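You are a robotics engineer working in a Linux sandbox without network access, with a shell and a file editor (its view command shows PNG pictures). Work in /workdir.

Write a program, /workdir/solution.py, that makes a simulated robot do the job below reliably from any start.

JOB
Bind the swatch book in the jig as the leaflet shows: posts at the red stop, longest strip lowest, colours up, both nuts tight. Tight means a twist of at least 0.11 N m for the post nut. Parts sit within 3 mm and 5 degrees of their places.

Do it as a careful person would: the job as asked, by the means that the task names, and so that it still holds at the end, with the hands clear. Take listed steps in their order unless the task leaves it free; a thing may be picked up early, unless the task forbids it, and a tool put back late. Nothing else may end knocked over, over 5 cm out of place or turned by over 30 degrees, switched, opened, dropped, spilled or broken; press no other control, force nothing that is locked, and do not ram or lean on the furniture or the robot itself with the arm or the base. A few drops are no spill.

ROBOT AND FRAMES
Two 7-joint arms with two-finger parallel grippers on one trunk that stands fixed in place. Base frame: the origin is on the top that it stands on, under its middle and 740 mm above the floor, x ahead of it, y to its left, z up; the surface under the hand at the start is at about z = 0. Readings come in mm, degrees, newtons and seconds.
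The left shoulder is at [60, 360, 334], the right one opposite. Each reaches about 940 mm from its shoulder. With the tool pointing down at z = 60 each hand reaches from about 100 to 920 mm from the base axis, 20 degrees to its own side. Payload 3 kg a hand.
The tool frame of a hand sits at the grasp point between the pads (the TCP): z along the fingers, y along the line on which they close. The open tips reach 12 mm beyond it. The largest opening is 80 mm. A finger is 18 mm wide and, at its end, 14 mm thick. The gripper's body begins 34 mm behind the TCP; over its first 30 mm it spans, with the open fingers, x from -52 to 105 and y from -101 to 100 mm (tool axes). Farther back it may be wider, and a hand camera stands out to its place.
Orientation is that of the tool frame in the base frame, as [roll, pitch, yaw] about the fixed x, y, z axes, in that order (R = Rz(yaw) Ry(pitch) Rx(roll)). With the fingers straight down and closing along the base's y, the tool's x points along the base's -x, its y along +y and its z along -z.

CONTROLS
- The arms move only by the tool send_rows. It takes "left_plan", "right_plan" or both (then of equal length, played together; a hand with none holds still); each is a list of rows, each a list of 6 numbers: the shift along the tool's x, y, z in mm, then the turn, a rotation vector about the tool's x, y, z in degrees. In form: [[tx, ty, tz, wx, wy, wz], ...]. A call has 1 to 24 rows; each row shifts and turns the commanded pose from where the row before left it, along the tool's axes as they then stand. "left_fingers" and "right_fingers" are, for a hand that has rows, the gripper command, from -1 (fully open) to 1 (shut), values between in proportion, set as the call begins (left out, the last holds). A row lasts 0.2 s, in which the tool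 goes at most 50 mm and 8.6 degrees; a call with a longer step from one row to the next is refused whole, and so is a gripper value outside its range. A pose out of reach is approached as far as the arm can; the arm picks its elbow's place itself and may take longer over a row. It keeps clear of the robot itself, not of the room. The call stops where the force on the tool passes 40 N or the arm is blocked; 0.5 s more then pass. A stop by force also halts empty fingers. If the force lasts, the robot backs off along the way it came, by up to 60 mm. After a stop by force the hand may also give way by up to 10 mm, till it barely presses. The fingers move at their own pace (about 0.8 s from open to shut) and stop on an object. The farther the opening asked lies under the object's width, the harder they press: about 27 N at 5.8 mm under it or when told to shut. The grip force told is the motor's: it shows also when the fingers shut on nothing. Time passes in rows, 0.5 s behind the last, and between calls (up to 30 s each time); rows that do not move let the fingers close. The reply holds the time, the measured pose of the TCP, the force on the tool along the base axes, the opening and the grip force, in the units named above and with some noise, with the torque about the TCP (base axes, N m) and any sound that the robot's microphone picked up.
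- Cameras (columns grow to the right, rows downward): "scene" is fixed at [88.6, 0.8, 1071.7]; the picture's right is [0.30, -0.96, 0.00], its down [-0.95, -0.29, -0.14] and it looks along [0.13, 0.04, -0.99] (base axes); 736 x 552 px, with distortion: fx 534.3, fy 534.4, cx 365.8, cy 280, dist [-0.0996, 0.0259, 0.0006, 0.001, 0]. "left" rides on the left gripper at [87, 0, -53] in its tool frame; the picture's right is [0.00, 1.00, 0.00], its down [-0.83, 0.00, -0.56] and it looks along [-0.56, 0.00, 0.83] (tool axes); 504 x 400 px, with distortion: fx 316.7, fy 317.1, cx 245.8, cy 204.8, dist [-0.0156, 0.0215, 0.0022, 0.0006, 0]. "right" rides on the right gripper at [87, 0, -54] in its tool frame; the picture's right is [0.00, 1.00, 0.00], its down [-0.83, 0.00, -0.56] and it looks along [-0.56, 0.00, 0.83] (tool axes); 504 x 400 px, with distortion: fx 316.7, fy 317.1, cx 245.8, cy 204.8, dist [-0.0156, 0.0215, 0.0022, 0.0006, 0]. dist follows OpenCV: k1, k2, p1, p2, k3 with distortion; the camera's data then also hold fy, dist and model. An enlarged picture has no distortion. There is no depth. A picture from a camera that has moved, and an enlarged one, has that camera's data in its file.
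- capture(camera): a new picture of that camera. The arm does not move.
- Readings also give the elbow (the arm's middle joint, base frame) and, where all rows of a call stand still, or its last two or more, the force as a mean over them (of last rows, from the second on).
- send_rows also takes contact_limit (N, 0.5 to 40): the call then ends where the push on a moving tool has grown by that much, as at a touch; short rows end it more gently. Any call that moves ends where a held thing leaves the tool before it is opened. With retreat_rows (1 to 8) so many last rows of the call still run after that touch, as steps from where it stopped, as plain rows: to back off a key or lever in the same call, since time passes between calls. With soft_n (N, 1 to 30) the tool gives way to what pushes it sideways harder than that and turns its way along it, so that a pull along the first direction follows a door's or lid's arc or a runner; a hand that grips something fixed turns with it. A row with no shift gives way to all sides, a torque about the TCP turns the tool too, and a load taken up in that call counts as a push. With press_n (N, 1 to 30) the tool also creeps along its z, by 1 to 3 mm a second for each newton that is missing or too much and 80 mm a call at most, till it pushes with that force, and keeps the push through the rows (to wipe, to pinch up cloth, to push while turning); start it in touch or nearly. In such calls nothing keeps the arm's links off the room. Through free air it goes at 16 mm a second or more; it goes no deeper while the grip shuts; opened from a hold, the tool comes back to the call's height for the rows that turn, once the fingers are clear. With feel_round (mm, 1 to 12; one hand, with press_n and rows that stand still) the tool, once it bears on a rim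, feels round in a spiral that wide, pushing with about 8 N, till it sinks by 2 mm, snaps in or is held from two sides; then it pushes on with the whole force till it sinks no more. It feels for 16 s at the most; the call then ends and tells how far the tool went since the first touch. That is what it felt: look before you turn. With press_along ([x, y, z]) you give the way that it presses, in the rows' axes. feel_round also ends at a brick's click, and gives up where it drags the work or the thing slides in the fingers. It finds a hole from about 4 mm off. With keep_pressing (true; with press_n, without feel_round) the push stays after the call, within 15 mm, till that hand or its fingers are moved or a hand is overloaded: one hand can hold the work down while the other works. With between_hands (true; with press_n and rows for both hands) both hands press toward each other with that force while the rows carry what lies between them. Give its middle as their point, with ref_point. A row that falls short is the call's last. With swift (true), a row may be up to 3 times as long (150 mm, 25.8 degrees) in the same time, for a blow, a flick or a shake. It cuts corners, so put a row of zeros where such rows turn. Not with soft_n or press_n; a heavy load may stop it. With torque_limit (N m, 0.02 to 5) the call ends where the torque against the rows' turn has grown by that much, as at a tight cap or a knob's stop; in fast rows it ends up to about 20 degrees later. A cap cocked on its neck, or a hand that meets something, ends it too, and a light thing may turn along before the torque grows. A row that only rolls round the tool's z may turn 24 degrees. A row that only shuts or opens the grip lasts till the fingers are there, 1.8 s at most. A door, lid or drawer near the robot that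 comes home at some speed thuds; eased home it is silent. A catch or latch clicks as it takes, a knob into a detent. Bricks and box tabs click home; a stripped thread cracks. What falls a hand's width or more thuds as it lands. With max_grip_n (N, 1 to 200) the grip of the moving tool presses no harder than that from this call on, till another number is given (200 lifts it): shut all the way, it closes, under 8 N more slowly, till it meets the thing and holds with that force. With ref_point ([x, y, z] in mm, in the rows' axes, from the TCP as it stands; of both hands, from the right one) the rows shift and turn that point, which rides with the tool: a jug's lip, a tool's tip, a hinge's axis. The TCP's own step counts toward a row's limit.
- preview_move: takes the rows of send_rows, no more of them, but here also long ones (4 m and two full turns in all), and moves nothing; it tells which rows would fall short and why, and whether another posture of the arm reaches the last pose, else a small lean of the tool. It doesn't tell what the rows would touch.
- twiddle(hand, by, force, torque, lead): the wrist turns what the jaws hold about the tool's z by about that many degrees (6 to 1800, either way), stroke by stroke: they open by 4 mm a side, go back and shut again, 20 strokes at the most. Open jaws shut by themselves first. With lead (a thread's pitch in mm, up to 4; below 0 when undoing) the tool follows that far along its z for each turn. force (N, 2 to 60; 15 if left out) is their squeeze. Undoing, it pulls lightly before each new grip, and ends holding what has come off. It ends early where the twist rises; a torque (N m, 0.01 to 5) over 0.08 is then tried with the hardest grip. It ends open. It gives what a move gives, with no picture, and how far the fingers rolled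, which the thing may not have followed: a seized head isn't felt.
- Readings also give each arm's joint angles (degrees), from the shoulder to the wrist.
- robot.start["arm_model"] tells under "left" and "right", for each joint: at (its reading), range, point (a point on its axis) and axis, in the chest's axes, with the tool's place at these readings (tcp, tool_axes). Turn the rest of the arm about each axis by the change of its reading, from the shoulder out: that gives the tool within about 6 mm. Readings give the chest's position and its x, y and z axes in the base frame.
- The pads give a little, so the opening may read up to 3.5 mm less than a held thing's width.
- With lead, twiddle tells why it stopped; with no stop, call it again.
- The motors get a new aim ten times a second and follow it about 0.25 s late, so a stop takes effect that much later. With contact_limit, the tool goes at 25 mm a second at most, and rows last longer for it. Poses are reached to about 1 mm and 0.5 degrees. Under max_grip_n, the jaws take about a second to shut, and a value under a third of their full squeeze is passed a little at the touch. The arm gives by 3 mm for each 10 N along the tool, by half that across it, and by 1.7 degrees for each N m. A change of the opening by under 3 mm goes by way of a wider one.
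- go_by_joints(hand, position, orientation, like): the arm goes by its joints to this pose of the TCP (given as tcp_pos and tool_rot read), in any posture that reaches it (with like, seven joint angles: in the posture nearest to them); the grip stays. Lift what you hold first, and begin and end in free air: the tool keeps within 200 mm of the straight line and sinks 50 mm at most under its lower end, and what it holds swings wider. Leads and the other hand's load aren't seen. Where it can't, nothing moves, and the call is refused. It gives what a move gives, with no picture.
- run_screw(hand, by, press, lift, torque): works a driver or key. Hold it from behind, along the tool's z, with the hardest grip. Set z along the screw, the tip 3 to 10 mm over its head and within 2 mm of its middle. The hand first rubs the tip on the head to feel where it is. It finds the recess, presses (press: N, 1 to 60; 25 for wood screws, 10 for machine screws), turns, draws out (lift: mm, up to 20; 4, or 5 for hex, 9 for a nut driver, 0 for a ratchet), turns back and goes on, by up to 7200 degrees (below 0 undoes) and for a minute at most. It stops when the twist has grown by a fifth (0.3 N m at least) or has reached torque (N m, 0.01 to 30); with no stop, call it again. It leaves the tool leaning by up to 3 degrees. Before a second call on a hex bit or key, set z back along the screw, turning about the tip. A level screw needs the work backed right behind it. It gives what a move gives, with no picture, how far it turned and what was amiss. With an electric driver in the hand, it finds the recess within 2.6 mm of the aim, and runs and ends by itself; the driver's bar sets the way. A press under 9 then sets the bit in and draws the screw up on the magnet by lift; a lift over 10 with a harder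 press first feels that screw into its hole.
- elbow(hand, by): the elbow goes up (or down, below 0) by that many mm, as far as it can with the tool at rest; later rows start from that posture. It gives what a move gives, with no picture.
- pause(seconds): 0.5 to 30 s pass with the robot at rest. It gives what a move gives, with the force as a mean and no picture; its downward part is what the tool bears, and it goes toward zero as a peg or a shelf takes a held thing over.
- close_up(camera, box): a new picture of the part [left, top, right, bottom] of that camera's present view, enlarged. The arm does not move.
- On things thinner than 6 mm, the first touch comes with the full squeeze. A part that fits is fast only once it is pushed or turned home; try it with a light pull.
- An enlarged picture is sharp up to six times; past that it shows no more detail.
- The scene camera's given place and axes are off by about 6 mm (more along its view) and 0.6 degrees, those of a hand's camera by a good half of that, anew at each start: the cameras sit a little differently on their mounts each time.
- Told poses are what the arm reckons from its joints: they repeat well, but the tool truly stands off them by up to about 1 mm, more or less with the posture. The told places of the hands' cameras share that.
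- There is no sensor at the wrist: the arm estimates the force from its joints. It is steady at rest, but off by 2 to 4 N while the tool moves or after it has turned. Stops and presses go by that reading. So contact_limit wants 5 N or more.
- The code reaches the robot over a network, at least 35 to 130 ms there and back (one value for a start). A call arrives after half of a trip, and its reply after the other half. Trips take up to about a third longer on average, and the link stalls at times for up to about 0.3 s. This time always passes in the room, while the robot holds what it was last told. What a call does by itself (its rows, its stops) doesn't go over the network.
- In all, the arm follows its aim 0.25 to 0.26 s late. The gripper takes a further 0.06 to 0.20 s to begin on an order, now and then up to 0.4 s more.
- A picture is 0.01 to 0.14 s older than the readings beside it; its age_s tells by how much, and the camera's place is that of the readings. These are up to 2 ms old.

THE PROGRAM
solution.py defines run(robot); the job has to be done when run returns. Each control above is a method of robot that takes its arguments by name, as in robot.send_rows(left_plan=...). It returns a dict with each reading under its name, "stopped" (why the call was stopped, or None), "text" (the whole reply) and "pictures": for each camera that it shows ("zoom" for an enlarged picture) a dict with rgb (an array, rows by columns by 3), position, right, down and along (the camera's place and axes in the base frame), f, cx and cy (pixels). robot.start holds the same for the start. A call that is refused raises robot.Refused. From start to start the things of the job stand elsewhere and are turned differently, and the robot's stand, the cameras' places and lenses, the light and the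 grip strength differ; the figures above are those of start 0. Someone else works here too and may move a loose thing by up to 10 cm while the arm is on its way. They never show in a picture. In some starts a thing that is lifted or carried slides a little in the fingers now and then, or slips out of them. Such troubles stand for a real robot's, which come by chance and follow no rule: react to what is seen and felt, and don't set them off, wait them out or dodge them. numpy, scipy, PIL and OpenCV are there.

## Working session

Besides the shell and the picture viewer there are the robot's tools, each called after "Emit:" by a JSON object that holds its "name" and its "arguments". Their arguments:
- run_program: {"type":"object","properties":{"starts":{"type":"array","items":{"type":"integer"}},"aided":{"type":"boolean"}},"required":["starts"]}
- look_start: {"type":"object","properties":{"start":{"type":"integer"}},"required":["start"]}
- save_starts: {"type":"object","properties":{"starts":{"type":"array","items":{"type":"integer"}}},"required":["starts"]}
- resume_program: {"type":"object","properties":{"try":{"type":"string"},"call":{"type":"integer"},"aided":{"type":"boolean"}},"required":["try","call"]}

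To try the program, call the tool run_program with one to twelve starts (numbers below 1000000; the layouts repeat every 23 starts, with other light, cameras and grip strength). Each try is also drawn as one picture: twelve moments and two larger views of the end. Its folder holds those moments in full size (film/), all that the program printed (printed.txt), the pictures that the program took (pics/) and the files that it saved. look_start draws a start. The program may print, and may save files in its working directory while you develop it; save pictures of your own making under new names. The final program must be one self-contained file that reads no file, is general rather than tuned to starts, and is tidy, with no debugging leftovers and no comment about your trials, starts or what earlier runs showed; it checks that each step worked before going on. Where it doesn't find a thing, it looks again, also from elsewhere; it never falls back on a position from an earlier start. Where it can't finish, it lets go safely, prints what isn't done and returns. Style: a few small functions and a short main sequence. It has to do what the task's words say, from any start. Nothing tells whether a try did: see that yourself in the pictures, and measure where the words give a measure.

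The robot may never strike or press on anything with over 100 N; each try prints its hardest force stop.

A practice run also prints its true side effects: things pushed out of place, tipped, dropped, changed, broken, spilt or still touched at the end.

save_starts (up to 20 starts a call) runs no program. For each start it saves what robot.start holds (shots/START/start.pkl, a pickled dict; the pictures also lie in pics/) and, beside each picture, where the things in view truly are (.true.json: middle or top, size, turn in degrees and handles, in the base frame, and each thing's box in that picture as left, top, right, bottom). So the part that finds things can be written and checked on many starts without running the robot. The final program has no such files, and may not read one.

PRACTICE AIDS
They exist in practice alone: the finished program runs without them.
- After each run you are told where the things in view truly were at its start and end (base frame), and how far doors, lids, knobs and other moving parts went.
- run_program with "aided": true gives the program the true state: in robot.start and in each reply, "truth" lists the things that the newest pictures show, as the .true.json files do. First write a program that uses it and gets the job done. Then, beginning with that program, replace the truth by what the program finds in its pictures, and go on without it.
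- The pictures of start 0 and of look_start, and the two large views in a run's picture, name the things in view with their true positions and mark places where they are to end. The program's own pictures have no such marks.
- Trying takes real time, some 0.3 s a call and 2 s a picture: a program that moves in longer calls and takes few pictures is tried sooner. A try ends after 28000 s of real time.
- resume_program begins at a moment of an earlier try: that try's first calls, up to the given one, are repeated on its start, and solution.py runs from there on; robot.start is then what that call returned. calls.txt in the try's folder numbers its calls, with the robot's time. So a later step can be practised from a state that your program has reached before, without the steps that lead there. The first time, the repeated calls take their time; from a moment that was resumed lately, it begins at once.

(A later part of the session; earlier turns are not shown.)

```bash
cd /workdir && cat src/e_plan.py src/f_task.py; cat dev/hooks.py dev/mk.sh dev/mkd.sh dev/lg.sh
```

```text
# ---------------------------------------------------------------- choosing a grip

# place: distance from a plate's end with the holes; yaw, lean: of the tool against the part;
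# depth: how far the finger tips reach below the part's frame; span: what the fingers close on.
Grip = namedtuple("Grip", "place yaw lean depth span cost")


def grips(part):
    if part in NUTS:
        return [Grip(part.length / 2, yaw, 0, -6, part.length, 0) for yaw in range(0, 360, 30)]
    best = 80 if part is BACK else 52
    edges = [Grip(place, yaw, lean, depth, WIDTH, abs(place - best) / 8 + abs(lean) / 2 + 4 * (depth < 5))
             for place, yaw, lean, depth in product(range(36, part.length - 9, 8), (0, 180), (0, -20, 20), (7, 3))]
    return edges + [Grip(np.mean(HOLES), yaw, 0, -10, 58, -5) for yaw in (90, -90) if part is BACK]


def opening_for(grip):
    return grip.span + (6 if grip.span == WIDTH else 12)


def finger_tips(opening):
    """Points on the end faces of the fingers."""
    return grid((-7, 0, 7), np.outer((-1, 1), opening / 2 + np.array([0, 6, 12])).ravel(), [FINGER_TIP])


def bite(pose, tool):
    """How far the pads reach below the top of a plate, on the worse side."""
    pads = apply(inverse(pose) @ tool, grid((-7, 7), (-24, 24), [FINGER_TIP]))
    return -pads[:, 2].reshape(2, 2).min(0).max()


def grasp(part, pose, grip):
    """The tool pose for a grip, as deep as the table allows.

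    Where a plate lies rolled with one edge on the table, the fingers stay nearly upright.
    """
    roll = np.degrees(np.arcsin(pose[2, 1]))
    for unroll in (0, np.clip(roll, -3, 3) - roll):
        tool = (pose @ shift(part.length / 2 - grip.place) @ turn(x=unroll) @ turn(z=grip.yaw) @ DOWN
                @ turn(y=grip.lean) @ shift(z=grip.depth + 0.45 * abs(unroll) - FINGER_TIP))
        tool = shift(z=max(0.0, -0.7 - apply(tool, finger_tips(opening_for(grip)))[:, 2].min())) @ tool
        if grip.span != WIDTH or bite(pose, tool) > 2.5:
            break
    return tool


def placings(part, seat, held):
    """The tool poses that put a held part on a seat."""
    return [seat @ turn(z=yaw) @ inverse(held) for yaw in (range(0, 360, 30) if part in NUTS else [0])]


def placing_cost(arm, obstacles, tool, opening, postures):
    """How awkward it is to let go at a tool pose, coming from one of some postures; inf if it cannot be done."""
    able = arm.postures(tool, raised(tool))
    space = room(obstacles, shift(z=8) @ tool, opening) if able else 0
    if space < 0.5:
        return np.inf
    return 3 / space + 3 * (0 not in able) + 6 * set(able).isdisjoint(postures)


def binding_cost(bench, arm, part, held, postures, obstacles):
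    """The least cost of bringing a held part to its seat, and the tool pose there."""
    if abs(held[1, 2]) > 0.1 or (part in PLATES[1:] and part.length / 2 - inverse(held)[0, 3] > 95):
        return np.inf, None
    opening = part.length + 12 if part in NUTS else WIDTH + 8
    return min(((placing_cost(arm, obstacles, tool, opening, postures), tool)
                for tool in placings(part, bench.seat(part), held)), key=lambda option: option[0])


def gripping_cost(bench, obstacles, pose, grip, tool):
    """How risky a grip is; BLOCKED or more if the fingers cannot get to it."""
    space = min(room(obstacles, at, opening_for(grip)) for at in (tool, raised(tool)))
    tips = apply(tool, finger_tips(opening_for(grip) + 4))
    below_racks = tips[:, 2].min() + min(grip.depth, bite(pose, tool)) < 12
    blocked = space < 0.3 or (grip.span == WIDTH and bite(pose, tool) < 1.8)
    return grip.cost + 8 / max(space, 0.3) + (40 if below_racks else 3) * bench.share_of("wood", tips) + BLOCKED * blocked


def choose(bench, part, pose, failures):
    """The cheapest cost, arm and grip for a part at a pose. From DETOUR on, the part must be set down between."""
    obstacles, options = bench.obstacles(part), [(np.inf, None, None)]
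    for grip in grips(part):
        tool = grasp(part, pose, grip)
        cost = gripping_cost(bench, obstacles, pose, grip, tool)
        for arm in bench.arms:
            postures = arm.postures(tool, raised(tool))
            if postures:
                onward = binding_cost(bench, arm, part, inverse(tool) @ pose, postures, obstacles)[0]
                tried = sum(4 * (abs(old.place - grip.place) < 12) + 3 * ((who, old.yaw) == (arm, grip.yaw))
                            for who, old in failures)
                way = between(arm.pose, tool)
                effort = 3 * (0 not in postures) + np.linalg.norm(way[:3]) / 400 + np.linalg.norm(way[3:]) / 120
                options.append((cost + min(onward, DETOUR) + tried + effort, arm, grip))
    return min(options, key=lambda option: option[0])


def free_spot(bench, arm, part, held):
    """A bare place to set a held part down, if possible one from which it can go straight to its seat."""
    obstacles, height = bench.obstacles(part), 0 if part in NUTS else THICK
    spots = [shift(x, y, height) @ turn(z=yaw) for x, y, yaw in grid(range(140, 460, 20), range(-460, 760, 20), range(0, 360, 90))]
    spots.sort(key=lambda spot: np.linalg.norm(between(spot, arm.pose @ held)))
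    area = grid(np.linspace(-1, 1, 15) * (part.length / 2 + 15), np.linspace(-48, 48, 9))
    usable = []
    for spot in spots:
        if (bench.share_of("table", apply(spot, area)) > 0.98
                and gap(apply(inverse(spot), obstacles), area.min(0), area.max(0) + (0, 0, 60)) > 0
                and placing_cost(arm, obstacles, spot @ inverse(held), WIDTH + 12, [arm.posture]) < np.inf):
            if choose(bench, part, spot, [])[0] < 25:
                return spot
            usable.append(spot)
    return usable[0] if usable else None


# ---------------------------------------------------------------- handling parts

def holding(arm):
    return arm.opening > 12


def in_hand(arm, part, held, view=None):
    """The pose of a held part in the tool frame, or None if it is gone."""
    if not holding(arm):
        return None
    guesses = [arm.pose @ turn(y=lean) @ held for lean in (0, -8, 8)]
    fit = fit_part(view or arm.look(), part, guesses, 4)
    return inverse(arm.pose) @ fit.pose if fit else held


def pick(bench, arm, part, grip):
    """Grips a part under the hand and lifts it; gives its pose in the tool frame, or None."""
    above = grasp(part, bench.loose[part], grip) @ shift(z=-28)
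    if not (arm.move(raised(above), above, opening=opening_for(grip)) and bench.sight(part, arm.look())):
        return None
    tool = grasp(part, bench.loose[part], grip)
    if not close(tool @ shift(z=-28), above, 6, 6):
        return None
    start = tool @ shift(z=-11 if grip.span == WIDTH else -20)
    arm.move(start @ shift(z=-10)) and arm.ease(start) and arm.move(tool, pace=2, contact_limit=8)
    if between(arm.pose, tool)[2] > (5 if grip.depth > 5 and tool[2, 3] > 18 else 2.2):
        arm.move(above)
        return None
    arm.fingers(0)
    held = inverse(arm.pose) @ bench.loose[part]
    if not -8 < arm.opening - grip.span < 2:
        arm.fingers(opening_for(grip))
        arm.move(above)
        return None
    arm.move(shift(z=30) @ arm.pose, pace=10)
    return in_hand(arm, part, held)


def fetch(bench, part, failures):
    """Finds a part and picks it up; gives the arm and the part's pose in its tool frame."""
    looked = False
    for _ in range(20):
        if part not in bench.loose:
            bench.search(part)
        cost, arm, grip = choose(bench, part, bench.loose[part], failures)
        if arm is None or (looked and cost >= BLOCKED):
            raise Unfinished("no grip on it is in reach")
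        tool = grasp(part, bench.loose[part], grip)
        if looked and close(arm.pose, raised(tool), 40, 35) and arm.reaches(tool, arm.posture):
            held = pick(bench, arm, part, grip)
            if held is not None:
                return arm, held
            looked = False
        else:
            bench.make_way_for(arm)
            looked = arm.travel(raised(tool), tool, opening=80)
            bench.sight(part, arm.look())
        if not looked:
            failures.append((arm, grip))
    raise Unfinished("I could not get a grip on it")


def resting(part, seat, held):
    """The tool pose that brings a held part as near its seat as the finger tips allow."""
    tool = seat @ inverse(held)
    tips = apply(inverse(held), grid((-7, 7), (-40, 40), [FINGER_TIP]))[:, 2].min()
    return shift(z=max(0.3, 0.8 - tips - (0 if part in NUTS else THICK))) @ tool


def let_go(arm):
    arm.fingers(arm.opening + 9)
    arm.move(raised(arm.pose), pace=15)


def set_down(bench, arm, part, held):
    """Lays a held part on the bare table."""
    spot = free_spot(bench, arm, part, held)
    bench.loose[part] = spot = bench.loose[part] if spot is None else spot
    tool = resting(part, spot, held)
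    arm.travel(shift(z=8) @ tool, tool) and arm.move(tool, pace=2, contact_limit=8)
    let_go(arm)


def look_at_book(bench, arm, part, held, tool):
    """Carries a part to just beside its seat and measures it and the book in one picture."""
    middle = apply(inverse(tool) @ bench.book, (np.mean(hole_places(BACK)), 0, 0))
    obstacles = bench.obstacles(part)
    stands = [raised(tool @ shift(middle[0] - ahead, middle[1] + aside), 85)
              for ahead in (35, 10) for aside in (-55, 55)] + [raised(tool)]
    stand = min(stands, key=lambda stand: (not arm.postures(stand, tool), room(obstacles, stand, WIDTH) < 5))
    arm.travel(stand, tool)
    view = arm.look()
    held = in_hand(arm, part, held, view)
    if held is not None:
        view.hide(apply(arm.pose @ held, np.r_[surface(part), surface(part) - (0, 0, THICK)]))
        if part is BACK:
            fit = fit_outline(view, jig_outline, bench.jig, (4, 4, 0.7, 0.1, 0.1, 1), 5)
            fit = Fit(fit.pose @ shift(z=BED_HEIGHT + THICK), fit.quality)
        else:
            covered = THICK * (min(len(bench.bound), len(PLATES)) - 1)
            fit = fit_outline(view, posts_outline(covered), level(bench.book, BED_HEIGHT + THICK),
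                              (1.5, 1.5, 0.6, 0.1, 0.1, 0.3), 2.5)
        if fit.quality > 0.55:
            bench.book = level(fit.pose)
    return held


def lay_in_jig(bench, arm, part, held):
    """Lowers the back cover and rubs it round under a light push till it is between the stops."""
    seat = bench.seat(part)
    if not arm.ease(shift(z=5) @ seat @ inverse(held)):
        return False
    arm.move(seat @ inverse(held), pace=2, contact_limit=8)
    corners = [(-2, -2), (-2, 2), (2, 2), (2, -2), (0, 0)]
    arm.move(arm.pose, arm.pose, arm.pose, press_n=6)
    height = arm.pose[2, 3] - (seat @ inverse(held))[2, 3]
    arm.move(*[seat @ shift(x, y, height) @ inverse(held) for x, y in corners], pace=0.85, press_n=6)
    return True


def thread(bench, arm, part, held):
    """Lowers a plate over both posts; tells whether they have come through its holes."""
    seat = bench.seat(part)
    tips = POST_HEIGHT - THICK * (PLATES.index(part) - 1)
    for x, y in [(0, 0), (0, 0), (0, 1.6), (0, -1.6), (1.6, 0), (-1.6, 0)]:
        tool = seat @ shift(x, y) @ inverse(held)
        if not arm.ease(shift(z=tips + 2) @ tool):
            return False
        arm.move(shift(z=tips - 6) @ tool, pace=1.5, contact_limit=8)
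        held = in_hand(arm, part, held)
        if held is None:
            return False
        holes = apply(inverse(seat) @ arm.pose @ held, grid(hole_places(part), [0]))
        if holes[:, 2].max() < tips - 3 and abs(holes[:, 1]).max() < 3:
            end = resting(part, seat @ shift(x / 2, y / 2), held)
            return any(arm.move(end, pace=4, contact_limit=12) for _ in range(2)) or True
        arm.move(shift(z=8) @ arm.pose)
    return False


def screw_on(bench, arm, part, held):
    """Sets a nut on its post and turns it tight."""
    tool = binding_cost(bench, arm, part, held, [arm.posture], bench.obstacles(part))[1]
    tool = min(placings(part, bench.seat(part), held), key=lambda tool: np.linalg.norm(between(arm.pose, tool)[3:]))
    if not arm.ease(shift(z=13) @ tool):
        return False
    arm.move(tool, pace=1.5, contact_limit=8)
    arm.look()
    for _ in range(2):
        arm.read(arm.robot.twiddle(hand=arm.side, by=1800, force=15, torque=0.16, lead=1.0))
        arm.look()
    return True


def is_seated(bench, arm, part):
    """Looks whether a part that was let go lies in its place."""
    seat = bench.seat(part)
    bench.loose[part] = seat
    if not bench.sight(part, arm.look()):
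        return False
    return close(bench.loose[part], seat, 1.8, 1.5)


def bind(bench, part):
    """Brings one part to its place in the book, trying again till it is seen there."""
    put = lay_in_jig if part is BACK else screw_on if part in NUTS else thread
    failures = []
    for _ in range(6):
        arm, held = fetch(bench, part, failures)
        cost, tool = binding_cost(bench, arm, part, held, [arm.posture], bench.obstacles(part))
        if cost < np.inf:
            held = look_at_book(bench, arm, part, held, tool)
            if held is not None and put(bench, arm, part, held):
                let_go(arm)
                if is_seated(bench, arm, part):
                    del bench.loose[part]
                    bench.bound.append(part)
                    return
                continue
        if holding(arm):
            set_down(bench, arm, part, held)
        else:
            arm.move(raised(arm.pose), opening=80)
            bench.sight(part, arm.look())
    raise Unfinished("it would not go into its place")


def run(robot):
    bench = Bench(robot)
    try:
        for part in PLATES + NUTS:
            bind(bench, part)
        print("The swatch book is bound.")
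    except (Unfinished, robot.Refused) as reason:
        left = [part.name for part in PLATES + NUTS if part not in bench.bound]
        print(f"Stopped at the {left[0]}: {reason}. Not in place: {', '.join(left)}.")
    bench.make_way_for(None)

# ---- practice-only logging
import pickle as _pk, sys as _sys, time as _time
np.set_printoptions(precision=2, suppress=True, linewidth=220)
_LOG = open('log.txt', 'w'); _N = [0]; _T = [0]
def dbg(*a):
    print(f'[{_N[0]} {_T[0]:.0f}s]', *a, file=_LOG, flush=True)
def PV(T): return None if T is None else np.r_[T[:3, 3], heading(T), tilt(T)]
class _Spy:
    def __init__(s, r): s._r = r; s.start = r.start; s.Refused = r.Refused
    def __getattr__(s, n):
        def f(**k):
            _N[0] += 1
            fr = _sys._getframe(1); who = []
            while fr and len(who) < 4: who.append(fr.f_code.co_name); fr = fr.f_back
            try: r = getattr(s._r, n)(**k)
            except s._r.Refused as e:
                dbg('  REFUSED', n, e); raise
            _T[0] = r.get('t', _T[0])
            h = k.get('hand') or ('left' if 'left_plan' in k else 'right')
            if n == 'preview_move': dbg('  preview', h, r['text'][:230])
            elif n in ('close_up', 'capture'): s.truth = r.get('truth')
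            else:
                extra = [l for l in r['text'].split('\n') if not l.startswith(('t:', 'left_', 'right_', 'chest', 'left joints', 'right joints'))]
                dbg('  ', '<'.join(w for w in who if w not in ('move', '_run', 'run', 'g', '<genexpr>', '<module>')), h[0], r[h + '_tcp_pos'], r[h + '_tool_rot'], 'F', r[h + '_ft_force'], 'w', r[h + '_gripper_width'], 'q', [round(q) for q in r[h + '_joint angles']], {a: b for a, b in k.items() if not a.endswith(('plan', 'fingers')) and a not in ('hand', 'position', 'orientation', 'like')} or '', extra or '')
            return r
        return f
_vi = View.__init__
def _vinit(self, picture, camera, balance, fingers=()):
    _vi(self, picture, camera, balance, fingers); self.n = _N[0]
    _pk.dump((picture, camera, balance, fingers), open(f'v{_N[0]:03d}.pkl', 'wb'))
View.__init__ = _vinit
_fo = fit_outline; _bf = best_fit; _deep = [0]; _FITS = open('fits.pkl', 'wb')
def _note(view, outline, fit, guess):
    if fit.pose is None: return
    fr = _sys._getframe(2); who = fr.f_code.co_name
    if who == 'fit_part':
        who = fr.f_back.f_code.co_name + ' ' + fr.f_locals['part'].name
        if who.startswith('find_part') and fit.quality < .55: return
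        if who.startswith('sight') and fr.f_back.f_locals['part'] != fr.f_locals['part']: return
    dbg('  FIT', who, 'view', view.n, PV(fit.pose), 'q %.2f' % fit.quality, 'moved', between(guess, fit.pose) if guess is not None else '')
    _pk.dump((view.n, who, fit.quality, fit.pose, guess, np.vstack([view.project(apply(fit.pose, e[:, :3])) for e, _ in outline(apply(inverse(fit.pose), view.camera[:3, 3]))])), _FITS); _FITS.flush()
def fit_outline(view, outline, guess, *a):
    fit = _fo(view, outline, guess, *a)
    if not _deep[0]: _note(view, outline, fit, guess)
    return fit
def best_fit(view, outline, guesses, *a):
    guesses = list(guesses)
    _deep[0] += 1; fit = _bf(view, outline, guesses, *a); _deep[0] -= 1
    _note(view, outline, fit, guesses[0] if guesses else None); return fit
def _show(x):
    if isinstance(x, np.ndarray): return str(PV(x)) if x.shape == (4, 4) else str(x)
    if isinstance(x, Arm): return x.side + str(x.posture)
    if isinstance(x, Part): return x.name
    if isinstance(x, (float, np.floating)): return '%.1f' % x
    if isinstance(x, tuple): return '(' + ' '.join(map(_show, x)) + ')'
    return '' if isinstance(x, (Bench, View, list)) else str(x)
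def _trace(name):
    f = globals()[name]
    def g(*a, **k):
        if _sys._getframe(1).f_code.co_name == 'free_spot': return f(*a, **k)
        if name == 'bind': dbg('=====', a[1].name)
        r = f(*a, **k); dbg('>>', name, *[_show(x) for x in a if isinstance(x, (Arm, Part))], '->', _show(r)); return r
    globals()[name] = g
for _n in 'bind choose pick free_spot set_down look_at_book lay_in_jig thread screw_on is_seated tighten press_home nudge'.split():
    if _n in globals(): _trace(_n)
_run = run
def run(robot):
    t = _time.process_time()
    try: _run(_Spy(robot))
    finally: dbg('cpu', _time.process_time() - t)
#!/bin/sh
cd /workdir; cat "$@" > solution.py; python -c "import ast;ast.parse(open('solution.py').read())"
#!/bin/sh
cd /workdir; dev/mk.sh src/[a-f]_*.py dev/hooks.py "$@"; python -m pyflakes solution.py 2>/dev/null | head
#!/bin/bash
# lg.sh rundir from to [width]: log lines by call number, compacted
awk -v a=$2 -v b=$3 '{n=substr($1,2)+0; if(n>=a&&n<=b)print}' /workdir/runs/$1/log.txt | sed -E "s/the commanded pose now lies[^\"']*//; s/the force on the tool changed by as much as was asked/LIMIT/; s/, / /g; s/ +/ /g; s/\[ /[/g; s/<bind//; s/'s line as far along as the tool got//" | cut -c1-${4:-220}
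```

```bash
cd /workdir && dev/lg.sh 009_start5 40 185 230
```

```text
[40 90s] travel<fetch r [394.0 -402.5 92.0] [-179.2 2.1 6.4] F [-3.4 1.4 3.8] w 79.9 q [75 -9 -89 165 -27 20 -175] 
[41 90s] FIT sight purple strip view 41 [388.65 -400.1 2.32 -172.8 0.58] q 1.00 moved [2.47 -1.83 -5.76 0.23 1.48 0.47]
[41 90s] >> choose purple strip -> (6.1 right0 (84 0 0 7 50.0 4.0))
[42 93s] pick<fetch r [391.1 -399.2 38.8] [-179.6 0.1 7.6] F [-2.9 1.0 3.0] w 55.9 q [121 -18 -143 160 -62 12 -150] 
[43 93s] FIT sight purple strip view 43 [389.2 -400.19 2.87 -172.79 0.48] q 0.95 moved [-0.54 0.17 -0.9 -0.03 0.18 0.01]
[44 94s] pick<fetch r [390.6 -400.3 32.9] [-179.6 0.1 7.1] F [-3.9 0.4 2.5] w 55.9 q [121 -20 -144 159 -66 12 -146] 
[45 94s] ease<pick r [390.7 -400.6 29.3] [-179.7 0.6 7.1] F [-4.1 1.0 2.8] w 55.9 q [120 -22 -143 158 -68 14 -144] 
[46 95s] ease<pick r [391.0 -399.6 26.6] [-179.6 0.1 7.2] F [-4.4 1.2 1.1] w 55.9 q [119 -23 -142 157 -72 14 -142] 
[47 96s] ease<pick r [389.8 -400.5 24.5] [-179.6 0.1 7.1] F [-3.9 1.0 0.2] w 55.9 q [119 -23 -143 157 -73 14 -141] 
[48 96s] ease<pick r [391.4 -400.0 22.7] [-179.7 0.5 7.5] F [-3.7 1.4 1.6] w 55.9 q [119 -24 -143 157 -73 15 -141] 
[49 99s] pick<fetch r [391.3 -400.2 12.4] [-179.7 0.1 7.1] F [-0.1 -0.8 2.6] w 55.9 q [118 -27 -143 155 -80 16 -135] {'contact_limit': 8} ["stopped in row 6 (right hand): LIMIT; "]
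[50 100s] fingers<pick r [390.6 -400.2 12.5] [-179.7 0.0 7.2] F [-0.3 -1.2 0.5] w 48.9 q [118 -27 -143 155 -81 16 -135] 
[51 101s] pick<fetch r [390.7 -399.4 42.3] [-179.7 0.1 7.2] F [1.5 0.9 -2.2] w 48.9 q [110 -21 -133 159 -67 16 -146] 
[52 101s] FIT in_hand purple strip view 52 [389.29 -399.65 32.41 -172.86 0.89] q 1.00 moved [0.02 0.26 -0.92 -0.38 -0.06 -0.07]
[52 101s] >> pick right0 purple strip -> [-1.41 0.12 9.89 0.06 0.58]
[53 106s] travel<look_at_book r [326.8 80.1 86.9] [179.4 -0.2 -90.4] F [2.0 -1.1 -0.3] w 48.9 q [109 30 -47 131 42 35 -60] 
[54 106s] FIT in_hand purple strip view 54 [326.68 81.17 77.1 89.58 1.03] q 1.00 moved [-0.31 -0.1 0.1 0.91 -0. 0.03]
[54 106s] FIT look_at_book view 54 [270.45 0.94 18.98 89.73 0.01] q 0.83 moved [1.29 0.4 -0.02 0. -0.01 -0. ]
[54 106s] >> look_at_book right0 purple strip -> [-1.1 0.03 9.8 0.02 0.53]
[55 108s] ease<thread r [270.7 4.9 75.1] [-179.8 -0.1 -90.4] F [3.1 -0.9 -0.2] w 48.9 q [118 20 -50 149 42 23 -60] 
[56 108s] ease<thread r [270.3 4.9 71.1] [-179.2 -0.5 -89.9] F [0.6 -1.3 1.5] w 48.9 q [117 21 -49 149 43 22 -60] 
[57 109s] ease<thread r [271.4 6.2 70.2] [-179.8 -0.2 -90.4] F [3.5 -1.7 -1.0] w 48.9 q [116 22 -48 148 44 23 -61] 
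[58 110s] ease<thread r [269.5 5.5 67.8] [-179.8 -0.2 -90.4] F [2.4 -3.4 0.1] w 48.9 q [116 22 -47 148 44 22 -61] 
[59 112s] thread r [270.2 4.9 60.4] [-179.1 -0.5 -89.8] F [-1.3 2.1 -1.5] w 48.9 q [114 23 -45 148 46 21 -62] {'contact_limit': 8} 
[60 112s] FIT in_hand purple strip view 60 [270.37 5.91 50.59 90.16 0.43] q 0.92 moved [-0. -0.05 -0. 0.08 -0.02 -0.03]
[61 114s] thread r [270.6 5.5 32.3] [-179.7 -0.2 -90.3] F [0.6 2.3 2.6] w 48.9 q [108 28 -38 146 55 20 -69] {'contact_limit': 12} 
[61 114s] >> thread right0 purple strip -> True
[62 115s] fingers<let_go r [270.5 5.6 31.3] [-179.7 -0.2 -90.3] F [1.1 2.3 0.6] w 57.8 q [108 28 -38 145 55 20 -69] 
[63 117s] let_go r [270.5 5.5 90.5] [-179.7 -0.2 -90.3] F [2.5 -0.8 -1.0] w 57.8 q [121 17 -54 150 36 24 -55] 
[64 117s] FIT sight purple strip view 64 [269.05 6.83 23.49 89.35 1.01] q 0.73 moved [0.39 1.42 1.51 -0.68 -0.75 -0.37]
[64 117s] >> is_seated right0 purple strip -> False
[64 117s] >> choose purple strip -> (6.9 right0 (52 0 0 3 50.0 4.0))
[65 119s] travel<fetch r [269.5 36.8 89.9] [-179.4 0.4 -90.8] F [2.1 0.5 0.5] w 79.9 q [121 22 -52 145 40 26 -55] 
[66 119s] FIT sight purple strip view 66 [269.11 6.71 22.42 89.37 0.54] q 0.85 moved [-0.13 -0.04 -1.07 0.35 0.32 0.01]
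[66 119s] >> choose purple strip -> (7.9 right0 (52 0 0 3 50.0 4.0))
[67 120s] pick<fetch r [269.4 37.6 59.7] [-179.4 0.4 -90.8] F [1.3 -1.2 0.5] w 55.9 q [113 26 -43 143 47 24 -60] 
[68 120s] FIT sight purple strip view 68 [268.83 6.53 23.05 89.34 0.74] q 0.78 moved [-0.18 0.27 0.64 0.08 -0.27 -0.03]
[69 121s] pick<fetch r [269.0 36.4 53.2] [-179.6 0.9 -90.4] F [2.3 0.3 3.6] w 55.9 q [111 26 -41 143 49 23 -63] 
[70 122s] ease<pick r [268.8 36.9 50.9] [179.9 0.7 -90.9] F [2.3 -0.1 2.2] w 55.9 q [111 27 -41 143 49 23 -62] 
[71 123s] ease<pick r [269.4 37.2 47.2] [-179.6 0.9 -90.3] F [0.6 0.1 1.5] w 55.9 q [110 27 -40 142 50 22 -64] 
[72 124s] ease<pick r [269.4 37.0 45.4] [-179.9 0.3 -90.9] F [-0.1 -0.7 1.9] w 55.9 q [110 28 -40 142 50 23 -63] 
[73 124s] ease<pick r [268.4 36.3 43.3] [-179.6 1.0 -90.9] F [1.0 -0.7 1.7] w 55.9 q [109 28 -39 142 51 22 -64] 
[74 126s] pick<fetch r [268.9 37.3 33.0] [179.9 0.7 -90.3] F [1.9 3.4 -0.4] w 55.9 q [107 30 -36 141 53 22 -66] {'contact_limit': 8} 
[75 128s] fingers<pick r [268.9 37.2 32.9] [179.9 0.7 -90.3] F [1.5 2.6 -0.9] w 48.6 q [107 30 -36 141 53 22 -66] 
[76 129s] pick<fetch r [269.1 36.8 62.2] [179.9 0.6 -90.3] F [0.5 1.6 -1.9] w 48.6 q [113 25 -44 143 47 24 -61] 
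[77 129s] FIT in_hand purple strip view 77 [268.81 6.44 51.88 89.46 0.51] q 0.95 moved [0.33 0.23 -0.53 0.69 0.35 0.11]
[77 129s] >> pick right0 purple strip -> [30.46 0.12 10. 0.25 0.49]
[78 130s] travel<look_at_book r [326.5 81.8 85.7] [-179.5 0.4 -90.3] F [-0.8 3.0 -0.4] w 48.6 q [109 30 -47 132 42 33 -60] 
[79 130s] FIT in_hand purple strip view 79 [326.37 51.18 75.53 89.46 0.21] q 1.00 moved [-0.23 -0.06 0.04 0.36 0.07 0.01]
[79 130s] FIT look_at_book view 79 [269.11 1.33 18.95 89.74 0.01] q 0.80 moved [0.38 1.34 -0.05 -0. -0.01 0.01]
[79 130s] >> look_at_book right0 purple strip -> [30.69 0.06 9.96 0.24 0.82]
[80 132s] ease<thread r [268.5 37.9 74.7] [-179.5 0.3 -89.8] F [2.1 0.2 -0.6] w 48.6 q [117 24 -48 144 43 25 -59] 
[81 133s] ease<thread r [269.2 36.8 72.9] [-179.0 0.6 -89.9] F [0.6 0.6 -0.4] w 48.6 q [117 24 -47 144 44 24 -59] 
[82 134s] ease<thread r [268.8 37.9 69.5] [-179.4 0.4 -90.2] F [0.5 1.7 -1.4] w 48.6 q [116 25 -46 144 44 25 -59] 
[83 135s] ease<thread r [269.2 36.9 68.5] [-179.3 0.4 -90.1] F [-0.2 0.4 -0.5] w 48.6 q [116 25 -46 144 45 24 -59] 
[84 136s] thread r [269.2 38.0 60.2] [-179.3 0.4 -90.1] F [0.2 -1.8 0.3] w 48.6 q [114 26 -44 143 47 24 -61] {'contact_limit': 8} 
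[85 136s] FIT in_hand purple strip view 85 [269.14 7.45 50.12 89.66 0.07] q 0.94 moved [0.07 0.07 0.09 -0.08 -0. -0. ]
[86 138s] thread r [269.2 38.0 32.8] [-179.4 0.4 -89.7] F [-1.0 1.7 2.9] w 48.9 q [108 30 -37 141 52 21 -66] {'contact_limit': 12} 
[86 138s] >> thread right0 purple strip -> True
[87 140s] fingers<let_go r [269.2 38.0 32.9] [-179.3 0.4 -89.7] F [-0.6 1.4 0.0] w 57.8 q [108 30 -37 141 52 21 -65] 
[88 141s] let_go r [269.5 37.0 88.5] [-179.3 0.5 -89.7] F [0.0 2.9 -1.7] w 57.8 q [118 20 -50 145 38 25 -55] 
[89 141s] FIT sight purple strip view 89 [269.49 7.72 22.07 90.09 0.37] q 0.85 moved [0.9 -0.35 0.12 -0.14 -0.34 0.35]
[89 141s] >> is_seated right0 purple strip -> True
[89 141s] >> bind purple strip -> None
[89 141s] ===== blue strip
[89 141s] >> choose blue strip -> (6.4 left0 (52 180 0 7 50.0 0.0))
[90 147s] travel<make_way_for<fetch r [257.8 -622.0 281.9] [179.9 0.3 135.0] F [2.8 1.9 -3.1] w 57.8 q [84 48 -138 159 34 65 -35] 
[91 148s] travel<make_way_for<fetch r [238.2 -670.7 303.4] [-179.9 0.1 119.9] F [5.8 3.5 -5.1] w 57.8 q [74 44 -137 153 32 66 -26] 
[92 150s] change_posture<travel<fetch l [272.4 612.1 139.1] [179.7 0.0 -129.8] F [-0.5 1.0 -3.1] w 65.9 q [-33 -14 -20 169 -12 25 9] 
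[93 155s] change_posture<travel<fetch l [211.3 539.5 140.2] [-179.9 0.2 -133.0] F [-0.3 -1.8 -4.2] w 65.9 q [-141 20 103 158 141 -32 -136] 
[94 158s] travel<fetch l [363.0 370.9 89.4] [-178.8 -2.6 -179.9] F [-2.0 2.1 -3.3] w 79.9 q [-54 28 62 144 133 -33 -132] 
[95 158s] FIT sight blue strip view 95 [386.51 371.62 2.85 179.71 0.41] q 1.00 moved [0.97 -1.41 -5.59 -1.13 2.68 -0.34]
[95 158s] >> choose blue strip -> (5.1 left1 (52 180 0 7 50.0 0.0))
[96 159s] pick<fetch l [361.1 372.2 39.3] [-179.2 0.1 179.8] F [-2.8 1.4 -2.6] w 55.9 q [-38 28 47 148 119 -22 -116] 
[97 159s] FIT sight blue strip view 97 [386.77 371.87 3. 179.71 0.36] q 1.00 moved [-0.25 -0.25 -0.54 -0.1 0. -0.01]
[98 160s] pick<fetch l [362.0 372.1 32.8] [-179.9 0.4 179.9] F [-1.2 1.3 -1.3] w 55.9 q [-33 28 43 149 116 -21 -112] 
[99 161s] ease<pick l [360.9 372.0 29.2] [-179.9 0.5 179.8] F [-1.2 1.1 -1.4] w 55.9 q [-31 28 42 149 115 -20 -110] 
[100 162s] ease<pick l [362.1 372.5 26.3] [-179.9 0.4 179.3] F [-0.6 1.5 -1.1] w 55.9 q [-31 28 41 149 114 -20 -110] 
[101 163s] ease<pick l [361.1 371.8 24.5] [179.6 0.3 179.8] F [-1.0 1.7 -0.6] w 55.9 q [-29 28 39 149 113 -20 -108] 
[102 163s] ease<pick l [362.1 372.0 22.3] [-179.9 0.4 179.8] F [-0.8 0.5 -2.4] w 55.9 q [-29 28 39 149 113 -19 -107] 
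[103 165s] pick<fetch l [362.0 371.5 12.3] [180.0 0.5 179.8] F [-0.6 1.7 4.2] w 55.9 q [-23 28 34 150 109 -16 -102] {'contact_limit': 8} 
[104 167s] fingers<pick l [361.2 371.3 12.6] [-180.0 0.2 179.7] F [-1.3 0.8 7.8] w 48.9 q [-24 29 35 150 109 -17 -103] 
[105 168s] pick<fetch l [361.0 371.4 41.8] [-179.9 0.3 179.7] F [-1.0 -0.7 -0.8] w 48.9 q [-37 28 47 149 118 -23 -114] 
[106 168s] FIT in_hand blue strip view 106 [385.28 371.42 32.32 179.82 0.72] q 0.92 moved [1.31 0.54 -0.42 0.38 -0.04 0.11]
[106 168s] >> pick left1 blue strip -> [-24.23 0.17 9.6 179.88 0.51]
[107 172s] travel<look_at_book l [213.2 13.6 86.1] [179.5 0.2 89.4] F [-1.2 4.0 3.0] w 48.9 q [35 29 39 129 144 -33 -168] 
[108 172s] FIT in_hand blue strip view 108 [213.13 -10.36 76.48 89.45 0.52] q 0.97 moved [0.3 0.07 -0.1 -0.51 -0.25 -0.07]
[108 172s] FIT look_at_book view 108 [268.8 0.54 18.99 89.77 0. ] q 0.63 moved [-0.79 0.3 -0.01 -0. 0. 0.03]
[108 172s] >> look_at_book left1 blue strip -> [-23.93 0.09 9.7 179.95 0.14]
[109 174s] ease<thread l [268.8 35.9 74.5] [179.6 0.2 89.9] F [-5.0 3.8 2.4] w 48.9 q [27 31 39 128 141 -32 -174] 
[110 175s] ease<thread l [269.3 35.0 71.6] [-179.7 -0.1 89.9] F [-0.4 5.0 3.3] w 48.9 q [26 32 40 127 141 -33 -175] 
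[111 176s] ease<thread l [269.0 36.0 70.3] [-180.0 0.4 89.3] F [-2.0 5.5 3.4] w 48.9 q [27 32 39 128 141 -32 -175] 
[112 176s] ease<thread l [268.1 35.6 67.5] [-179.8 -0.2 89.8] F [-1.6 4.2 3.7] w 48.9 q [27 33 39 127 141 -32 -174] 
[113 178s] thread l [268.6 35.5 58.9] [-180.0 0.3 89.8] F [-1.1 2.7 -0.2] w 48.9 q [28 33 38 128 139 -31 -173] {'contact_limit': 8} 
[114 178s] FIT in_hand blue strip view 114 [268.65 11.28 49.41 89.86 0.17] q 0.90 moved [-0.24 -0.04 0.09 0.14 -0.04 0.01]
[115 180s] thread l [269.4 35.3 35.2] [-180.0 0.2 89.8] F [1.7 -2.0 1.4] w 48.9 q [33 36 33 127 138 -28 -172] {'contact_limit': 12} 
[115 180s] >> thread left1 blue strip -> True
[116 181s] fingers<let_go l [269.3 35.3 35.1] [-180.0 0.2 89.8] F [0.9 0.3 -0.4] w 57.8 q [33 36 33 127 138 -28 -172] 
[117 183s] let_go l [268.6 35.4 90.5] [179.8 0.3 89.7] F [1.4 -1.4 -2.8] w 57.8 q [30 28 35 127 150 -33 -183] 
[118 183s] FIT sight blue strip view 118 [269.04 10.72 26.38 89.85 0.29] q 0.82 moved [-0.82 -0.2 1.39 0.02 0.29 0.08]
[118 183s] >> is_seated left1 blue strip -> True
[118 183s] >> bind blue strip -> None
[118 183s] ===== teal strip
[118 183s] >> choose teal strip -> (8.6 right0 (36 0 0 7 50.0 2.0))
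[119 186s] change_posture<travel<make_way_for l [211.7 180.3 139.8] [-180.0 -0.1 99.8] F [0.8 -2.8 -1.8] w 57.8 q [-48 8 103 155 163 -28 -189] 
[120 191s] change_posture<travel<make_way_for<fetch l [272.4 106.9 139.7] [179.8 0.2 130.0] F [3.8 -5.5 -1.5] w 57.8 q [43 -14 8 169 4 25 -3] 
[121 196s] travel<make_way_for<fetch l [240.7 671.8 300.5] [180.0 -0.2 -119.8] F [3.8 -10.2 -6.1] w 57.8 q [-31 -35 -28 154 -18 60 15] 
[122 202s] travel<fetch r [272.6 -107.4 177.3] [-179.0 -0.2 -99.9] F [0.0 1.8 -0.8] w 79.7 q [164 66 -103 162 69 70 -77] 
[123 203s] travel<fetch r [248.7 -84.7 165.6] [-179.0 -0.4 -86.4] F [-0.4 2.5 -3.0] w 79.7 q [164 90 -97 160 83 91 -90] ["right hand out of reach approached as far as the arm can: row 3 (row 3: the arm would meet the robot's body;
[124 203s] FIT sight teal strip view 124 [271.89 227.2 15.8 179.57 0.47] q 0.99 moved [-0.53 -4.05 3.83 0.6 -0.08 -0.26]
[124 203s] >> choose teal strip -> (9.1 right0 (52 0 0 7 50.0 0.0))
[125 204s] travel<fetch r [248.6 -84.8 165.5] [-179.0 -0.3 -86.5] F [-0.3 2.3 -2.3] w 79.7 q [164 90 -97 160 83 91 -90] ["right hand out of reach approached as far as the arm can: row 2 (row 2: the arm would meet the robot's body;
[126 204s] FIT sight teal strip view 126 [272.31 227.5 15.99 179.88 0.39] q 0.98 moved [-0.42 -0.3 0.19 0.07 -0.04 0.31]
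[126 204s] >> choose teal strip -> (16.2 right0 (52 0 0 7 50.0 0.0))
[127 206s] travel<fetch r [248.6 -84.8 165.5] [-179.0 -0.3 -86.5] F [-0.3 2.2 -2.1] w 79.7 q [164 90 -97 160 83 91 -90] ["right hand out of reach approached as far as the arm can: row 2 (row 2: the arm would meet the robot's body;
[128 206s] FIT sight teal strip view 128 [272.2 227.69 15.89 179.5 0.51] q 0.99 moved [0.1 -0.19 -0.1 -0.07 0.2 -0.38]
[128 206s] >> choose teal strip -> (17.2 left0 (36 0 0 7 50.0 2.0))
[129 208s] travel<make_way_for<fetch r [310.9 -148.5 190.7] [-179.6 0.0 -116.5] F [2.0 4.8 -1.8] w 79.7 q [150 82 -103 161 74 86 -74] ["right hand out of reach approached as far as the arm can: row 6 (row 6: the arm would meet the
[130 210s] change_posture<travel<fetch l [271.2 613.9 140.1] [179.8 -0.1 -130.0] F [4.5 -8.0 -4.8] w 57.8 q [-24 -15 -31 168 -18 26 12] 
[131 214s] change_posture<travel<fetch l [211.2 539.7 140.0] [179.7 -0.1 86.7] F [1.2 -1.6 -2.2] w 57.8 q [40 20 -103 159 -140 -32 -12] 
[132 218s] travel<fetch l [237.0 228.4 89.9] [-179.7 0.1 -0.4] F [1.7 1.3 -1.0] w 79.9 q [96 13 -71 160 -143 -20 -10] 
[133 218s] FIT sight teal strip view 133 [269.56 224.93 14.89 179.79 0.13] q 0.98 moved [2.63 2.79 -0.97 0.51 -0.34 0.29]
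[133 218s] >> choose teal strip -> (14.0 left-1 (36 0 0 7 50.0 2.0))
[134 220s] pick<fetch l [234.4 225.4 47.7] [-179.8 -0.1 0.0] F [0.4 1.5 -0.4] w 55.9 q [60 14 -40 164 -121 -10 -38] 
[135 220s] FIT sight teal strip view 135 [269.29 225.15 14.02 179.82 0.38] q 1.00 moved [0.26 -0.22 -0.87 -0.35 -0.1 0.03]
[136 221s] pick<fetch l [233.6 224.5 40.8] [179.9 0.4 -0.4] F [1.2 1.0 1.1] w 55.9 q [48 14 -29 165 -118 -8 -43] 
[137 222s] ease<pick l [234.4 225.0 37.9] [-179.4 0.2 0.1] F [0.6 1.0 -0.8] w 55.9 q [48 14 -29 164 -117 -7 -42] 
[138 222s] ease<pick l [233.0 225.4 33.3] [-179.8 0.0 -0.6] F [1.3 -0.3 3.1] w 55.9 q [35 14 -16 164 -120 -4 -41] 
[139 224s] ease<pick l [234.5 225.0 32.6] [-179.8 0.6 -0.1] F [1.5 0.2 -1.1] w 55.9 q [38 15 -19 164 -119 -6 -42] 
[140 224s] ease<pick l [234.2 225.8 30.9] [-179.6 0.1 0.0] F [0.5 -0.3 0.4] w 55.9 q [34 15 -15 164 -120 -4 -40] 
[141 226s] pick<fetch l [233.5 225.2 18.5] [-179.5 0.1 -0.1] F [0.5 0.0 1.8] w 55.9 q [24 18 -4 162 -126 -1 -34] {'contact_limit': 8} 
[142 228s] fingers<pick l [233.5 225.1 18.5] [-179.6 0.1 -0.1] F [0.1 -0.3 0.5] w 48.9 q [24 18 -4 162 -126 -1 -34] 
[143 229s] pick<fetch l [233.2 224.8 48.8] [-179.7 0.3 -0.1] F [1.6 1.2 -1.3] w 48.9 q [66 15 -45 165 -117 -11 -41] 
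[144 229s] FIT in_hand teal strip view 144 [269.58 224.66 45. 179.75 0.45] q 0.96 moved [-0.6 0.18 0.82 0.46 0.06 -0.08]
[144 229s] >> pick left-1 teal strip -> [36.4 0.1 3.6 0.16 0.56]
[145 233s] travel<look_at_book l [323.9 81.4 84.5] [-179.1 0.0 -89.8] F [-0.6 -0.5 -0.3] w 48.9 q [75 29 -36 128 -148 -32 -75] 
[146 233s] FIT in_hand teal strip view 146 [323.74 44.97 80.78 90.03 1.27] q 0.79 moved [-0.03 0.25 -0.11 -0.91 -0.09 -0.01]
[146 233s] FIT look_at_book view 146 [268.9 1.3 19.09 89.78 0.01] q 0.53 moved [0.76 -0.09 0.09 -0. -0.01 0. ]
[146 233s] >> look_at_book left-1 teal strip -> [36.43 0.35 3.71 0.17 0.39]
[147 234s] ease<thread l [268.9 53.7 69.5] [179.1 -0.1 -90.6] F [2.5 -1.3 0.8] w 48.9 q [81 29 -33 130 -146 -30 -70] 
[148 235s] ease<thread l [268.7 53.8 65.5] [179.7 -0.5 -90.1] F [1.3 -1.5 -0.3] w 48.9 q [80 29 -33 130 -146 -29 -70] 
[149 236s] ease<thread l [269.8 53.3 63.2] [180.0 0.2 -90.1] F [-1.0 -2.9 0.5] w 48.9 q [81 30 -33 130 -146 -29 -69] 
[150 237s] ease<thread l [269.1 53.6 62.0] [179.4 -0.4 -89.8] F [0.2 -2.2 -1.7] w 48.9 q [80 30 -32 130 -145 -29 -70] 
[151 239s] thread l [269.4 54.0 53.7] [179.5 -0.3 -89.8] F [-1.0 1.0 0.5] w 48.9 q [78 31 -31 130 -144 -28 -71] {'contact_limit': 8} 
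[152 239s] FIT in_hand teal strip view 152 [269.33 17.76 50.19 89.98 0.85] q 0.90 moved [0.21 -0.18 0.01 0.7 -0.04 -0.05]
[153 240s] thread l [269.1 52.9 38.2] [-179.7 0.1 -90.3] F [-0.1 1.9 1.1] w 48.9 q [78 33 -30 129 -143 -26 -72] {'contact_limit': 12} 
[153 240s] >> thread left-1 teal strip -> True
[154 241s] fingers<let_go l [269.1 53.2 37.0] [-179.7 0.2 -90.3] F [-0.3 1.6 0.5] w 57.8 q [78 33 -30 129 -143 -26 -72] 
[155 242s] let_go l [268.9 53.2 90.5] [-179.7 0.1 -90.3] F [0.4 -0.5 -1.9] w 57.8 q [86 27 -37 130 -149 -32 -66] 
[156 242s] FIT sight teal strip view 156 [269.18 16.95 28.73 89.17 0.43] q 0.85 moved [-0.09 -0.31 0.74 0.01 -0.43 -0.6 ]
[156 242s] >> is_seated left-1 teal strip -> True
[156 242s] >> bind teal strip -> None
[156 242s] ===== green strip
[156 242s] >> choose green strip -> (6.8 right0 (36 0 0 7 50.0 2.0))
[157 248s] change_posture<travel<make_way_for l [210.2 539.4 138.6] [179.8 -0.3 15.6] F [2.4 2.0 -0.2] w 57.8 q [43 14 -103 157 -151 -29 -71] 
[158 252s] change_posture<travel<make_way_for<fetch l [271.7 612.8 139.9] [179.9 0.2 -129.9] F [4.9 -5.5 -3.7] w 57.8 q [-57 -14 8 169 5 25 -3] 
[159 254s] travel<make_way_for<fetch l [240.7 672.5 299.7] [179.8 -0.2 -120.2] F [4.2 -7.0 -5.8] w 57.8 q [-64 -31 4 154 2 57 -2] 
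[160 257s] travel<fetch r [258.8 178.0 115.9] [179.8 0.0 -31.5] F [-1.3 1.4 -2.0] w 79.7 q [128 44 -61 118 53 50 -112] ["right hand out of reach approached as far as the arm can: row 15 (row 15: the arm would meet the robot's body
[161 257s] FIT sight green strip view 161 [270.19 301.14 14.49 179.81 0.39] q 1.00 moved [-0.41 -1.25 -0.39 -0.23 -0.14 -0.1 ]
[161 257s] >> choose green strip -> (8.3 right0 (52 0 0 7 50.0 0.0))
[162 262s] travel<fetch r [256.5 300.8 89.7] [-180.0 0.6 -0.2] F [0.8 1.6 -0.5] w 79.7 q [46 49 33 92 -32 50 -89] 
[163 262s] FIT sight green strip view 163 [269.46 300.17 14.57 179.72 0.71] q 1.00 moved [0.73 0.97 0.08 -0.54 0.03 -0.08]
[163 262s] >> choose green strip -> (7.9 right0 (52 0 0 7 50.0 0.0))
[164 263s] pick<fetch r [255.4 300.5 47.7] [-179.2 0.0 -0.3] F [-1.5 2.1 -0.5] w 55.6 q [47 52 31 91 -34 45 -87] 
[165 263s] FIT sight green strip view 165 [269.78 300.04 14.28 179.75 0.42] q 0.94 moved [-0.33 0.14 -0.29 0.39 -0. 0.03]
[166 264s] pick<fetch r [256.4 299.5 40.5] [180.0 0.5 -0.3] F [-0.3 1.8 -1.3] w 55.6 q [47 54 31 90 -34 46 -88] 
[167 265s] ease<pick r [255.3 300.3 37.5] [180.0 0.5 -0.3] F [-0.2 2.6 0.3] w 55.6 q [48 54 31 90 -34 46 -87] 
[168 266s] ease<pick r [255.7 299.5 34.5] [-179.3 0.2 -0.3] F [-0.3 2.4 -0.5] w 55.6 q [48 54 30 91 -35 44 -87] 
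[169 266s] ease<pick r [256.5 300.0 31.9] [-180.0 0.5 -0.3] F [-1.8 1.9 -1.2] w 55.6 q [48 54 30 90 -35 46 -87] 
[170 267s] ease<pick r [255.9 300.4 30.9] [-179.8 0.0 0.2] F [-1.6 0.9 0.2] w 55.6 q [48 54 30 90 -35 45 -87] 
[171 269s] pick<fetch r [255.4 300.0 24.9] [-179.4 0.3 -0.3] F [0.9 0.5 0.3] w 55.9 q [48 55 30 90 -35 44 -87] {'contact_limit': 8} ["stopped in row 5 (right hand): LIMIT; "]
[172 270s] pick<fetch r [256.5 299.8 47.2] [-179.6 0.7 -0.3] F [1.6 1.1 0.3] w 55.6 q [47 53 31 91 -34 46 -88] 
[172 270s] >> pick right0 green strip -> None
[172 270s] >> choose green strip -> (14.7 right0 (36 0 0 7 50.0 2.0))
[173 271s] travel<fetch r [238.5 300.5 90.5] [-179.9 0.4 -0.3] F [-0.4 0.8 0.5] w 79.7 q [45 48 35 93 -34 50 -86] 
[174 271s] FIT sight green strip view 174 [269.56 300.03 14.36 179.71 0.52] q 0.98 moved [0.22 0.01 0.08 -0.02 -0.1 -0.05]
[174 271s] >> choose green strip -> (14.7 right0 (36 0 0 7 50.0 2.0))
[175 273s] pick<fetch r [240.3 300.4 47.7] [-179.7 0.0 -0.3] F [1.4 2.3 -1.0] w 55.6 q [47 52 32 92 -36 46 -85] 
[176 273s] FIT sight green strip view 176 [269.51 299.95 14.25 179.73 0.41] q 0.99 moved [0.05 0.08 -0.11 0.21 0.04 0.02]
[177 274s] pick<fetch r [239.8 299.7 40.1] [-179.9 0.4 -0.3] F [0.8 1.7 -0.2] w 55.6 q [47 53 32 92 -36 46 -85] 
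[178 275s] ease<pick r [239.5 299.4 37.4] [-179.9 0.4 -0.3] F [-0.9 1.7 0.5] w 55.6 q [47 54 32 92 -36 46 -85] 
[179 275s] ease<pick r [239.5 300.7 35.0] [-179.9 0.4 -0.3] F [0.0 1.2 0.3] w 55.6 q [47 54 32 91 -36 46 -85] 
[180 276s] ease<pick r [239.8 299.6 32.0] [-179.9 0.4 -0.3] F [1.8 1.4 -0.4] w 55.6 q [47 54 32 91 -36 45 -85] 
[181 277s] ease<pick r [239.6 300.4 31.1] [180.0 0.9 0.2] F [1.0 1.5 -0.5] w 55.6 q [47 55 32 91 -36 46 -86] 
[182 279s] pick<fetch r [239.8 300.2 24.6] [180.0 0.3 -0.4] F [-1.4 -1.9 -0.1] w 55.6 q [48 55 31 91 -37 45 -84] {'contact_limit': 8} ["stopped in row 6 (right hand): LIMIT; "]
[183 279s] pick<fetch r [239.5 299.7 47.1] [180.0 0.3 -0.3] F [-1.2 -1.3 -1.1] w 55.6 q [47 53 33 92 -36 46 -85] 
[183 279s] >> pick right0 green strip -> None
[183 279s] >> choose green strip -> (17.9 right0 (52 0 0 7 50.0 0.0))
[184 281s] travel<fetch r [256.0 300.1 90.0] [180.0 0.3 -0.3] F [0.1 1.1 0.2] w 79.7 q [44 50 36 92 -35 51 -87] 
[185 281s] FIT sight green strip view 185 [269.66 300.22 14.57 179.78 0.29] q 0.99 moved [-0.14 -0.27 0.32 -0.01 0.13 0.05]
[185 281s] >> choose green strip -> (17.9 right0 (52 0 0 7 50.0 0.0))
```

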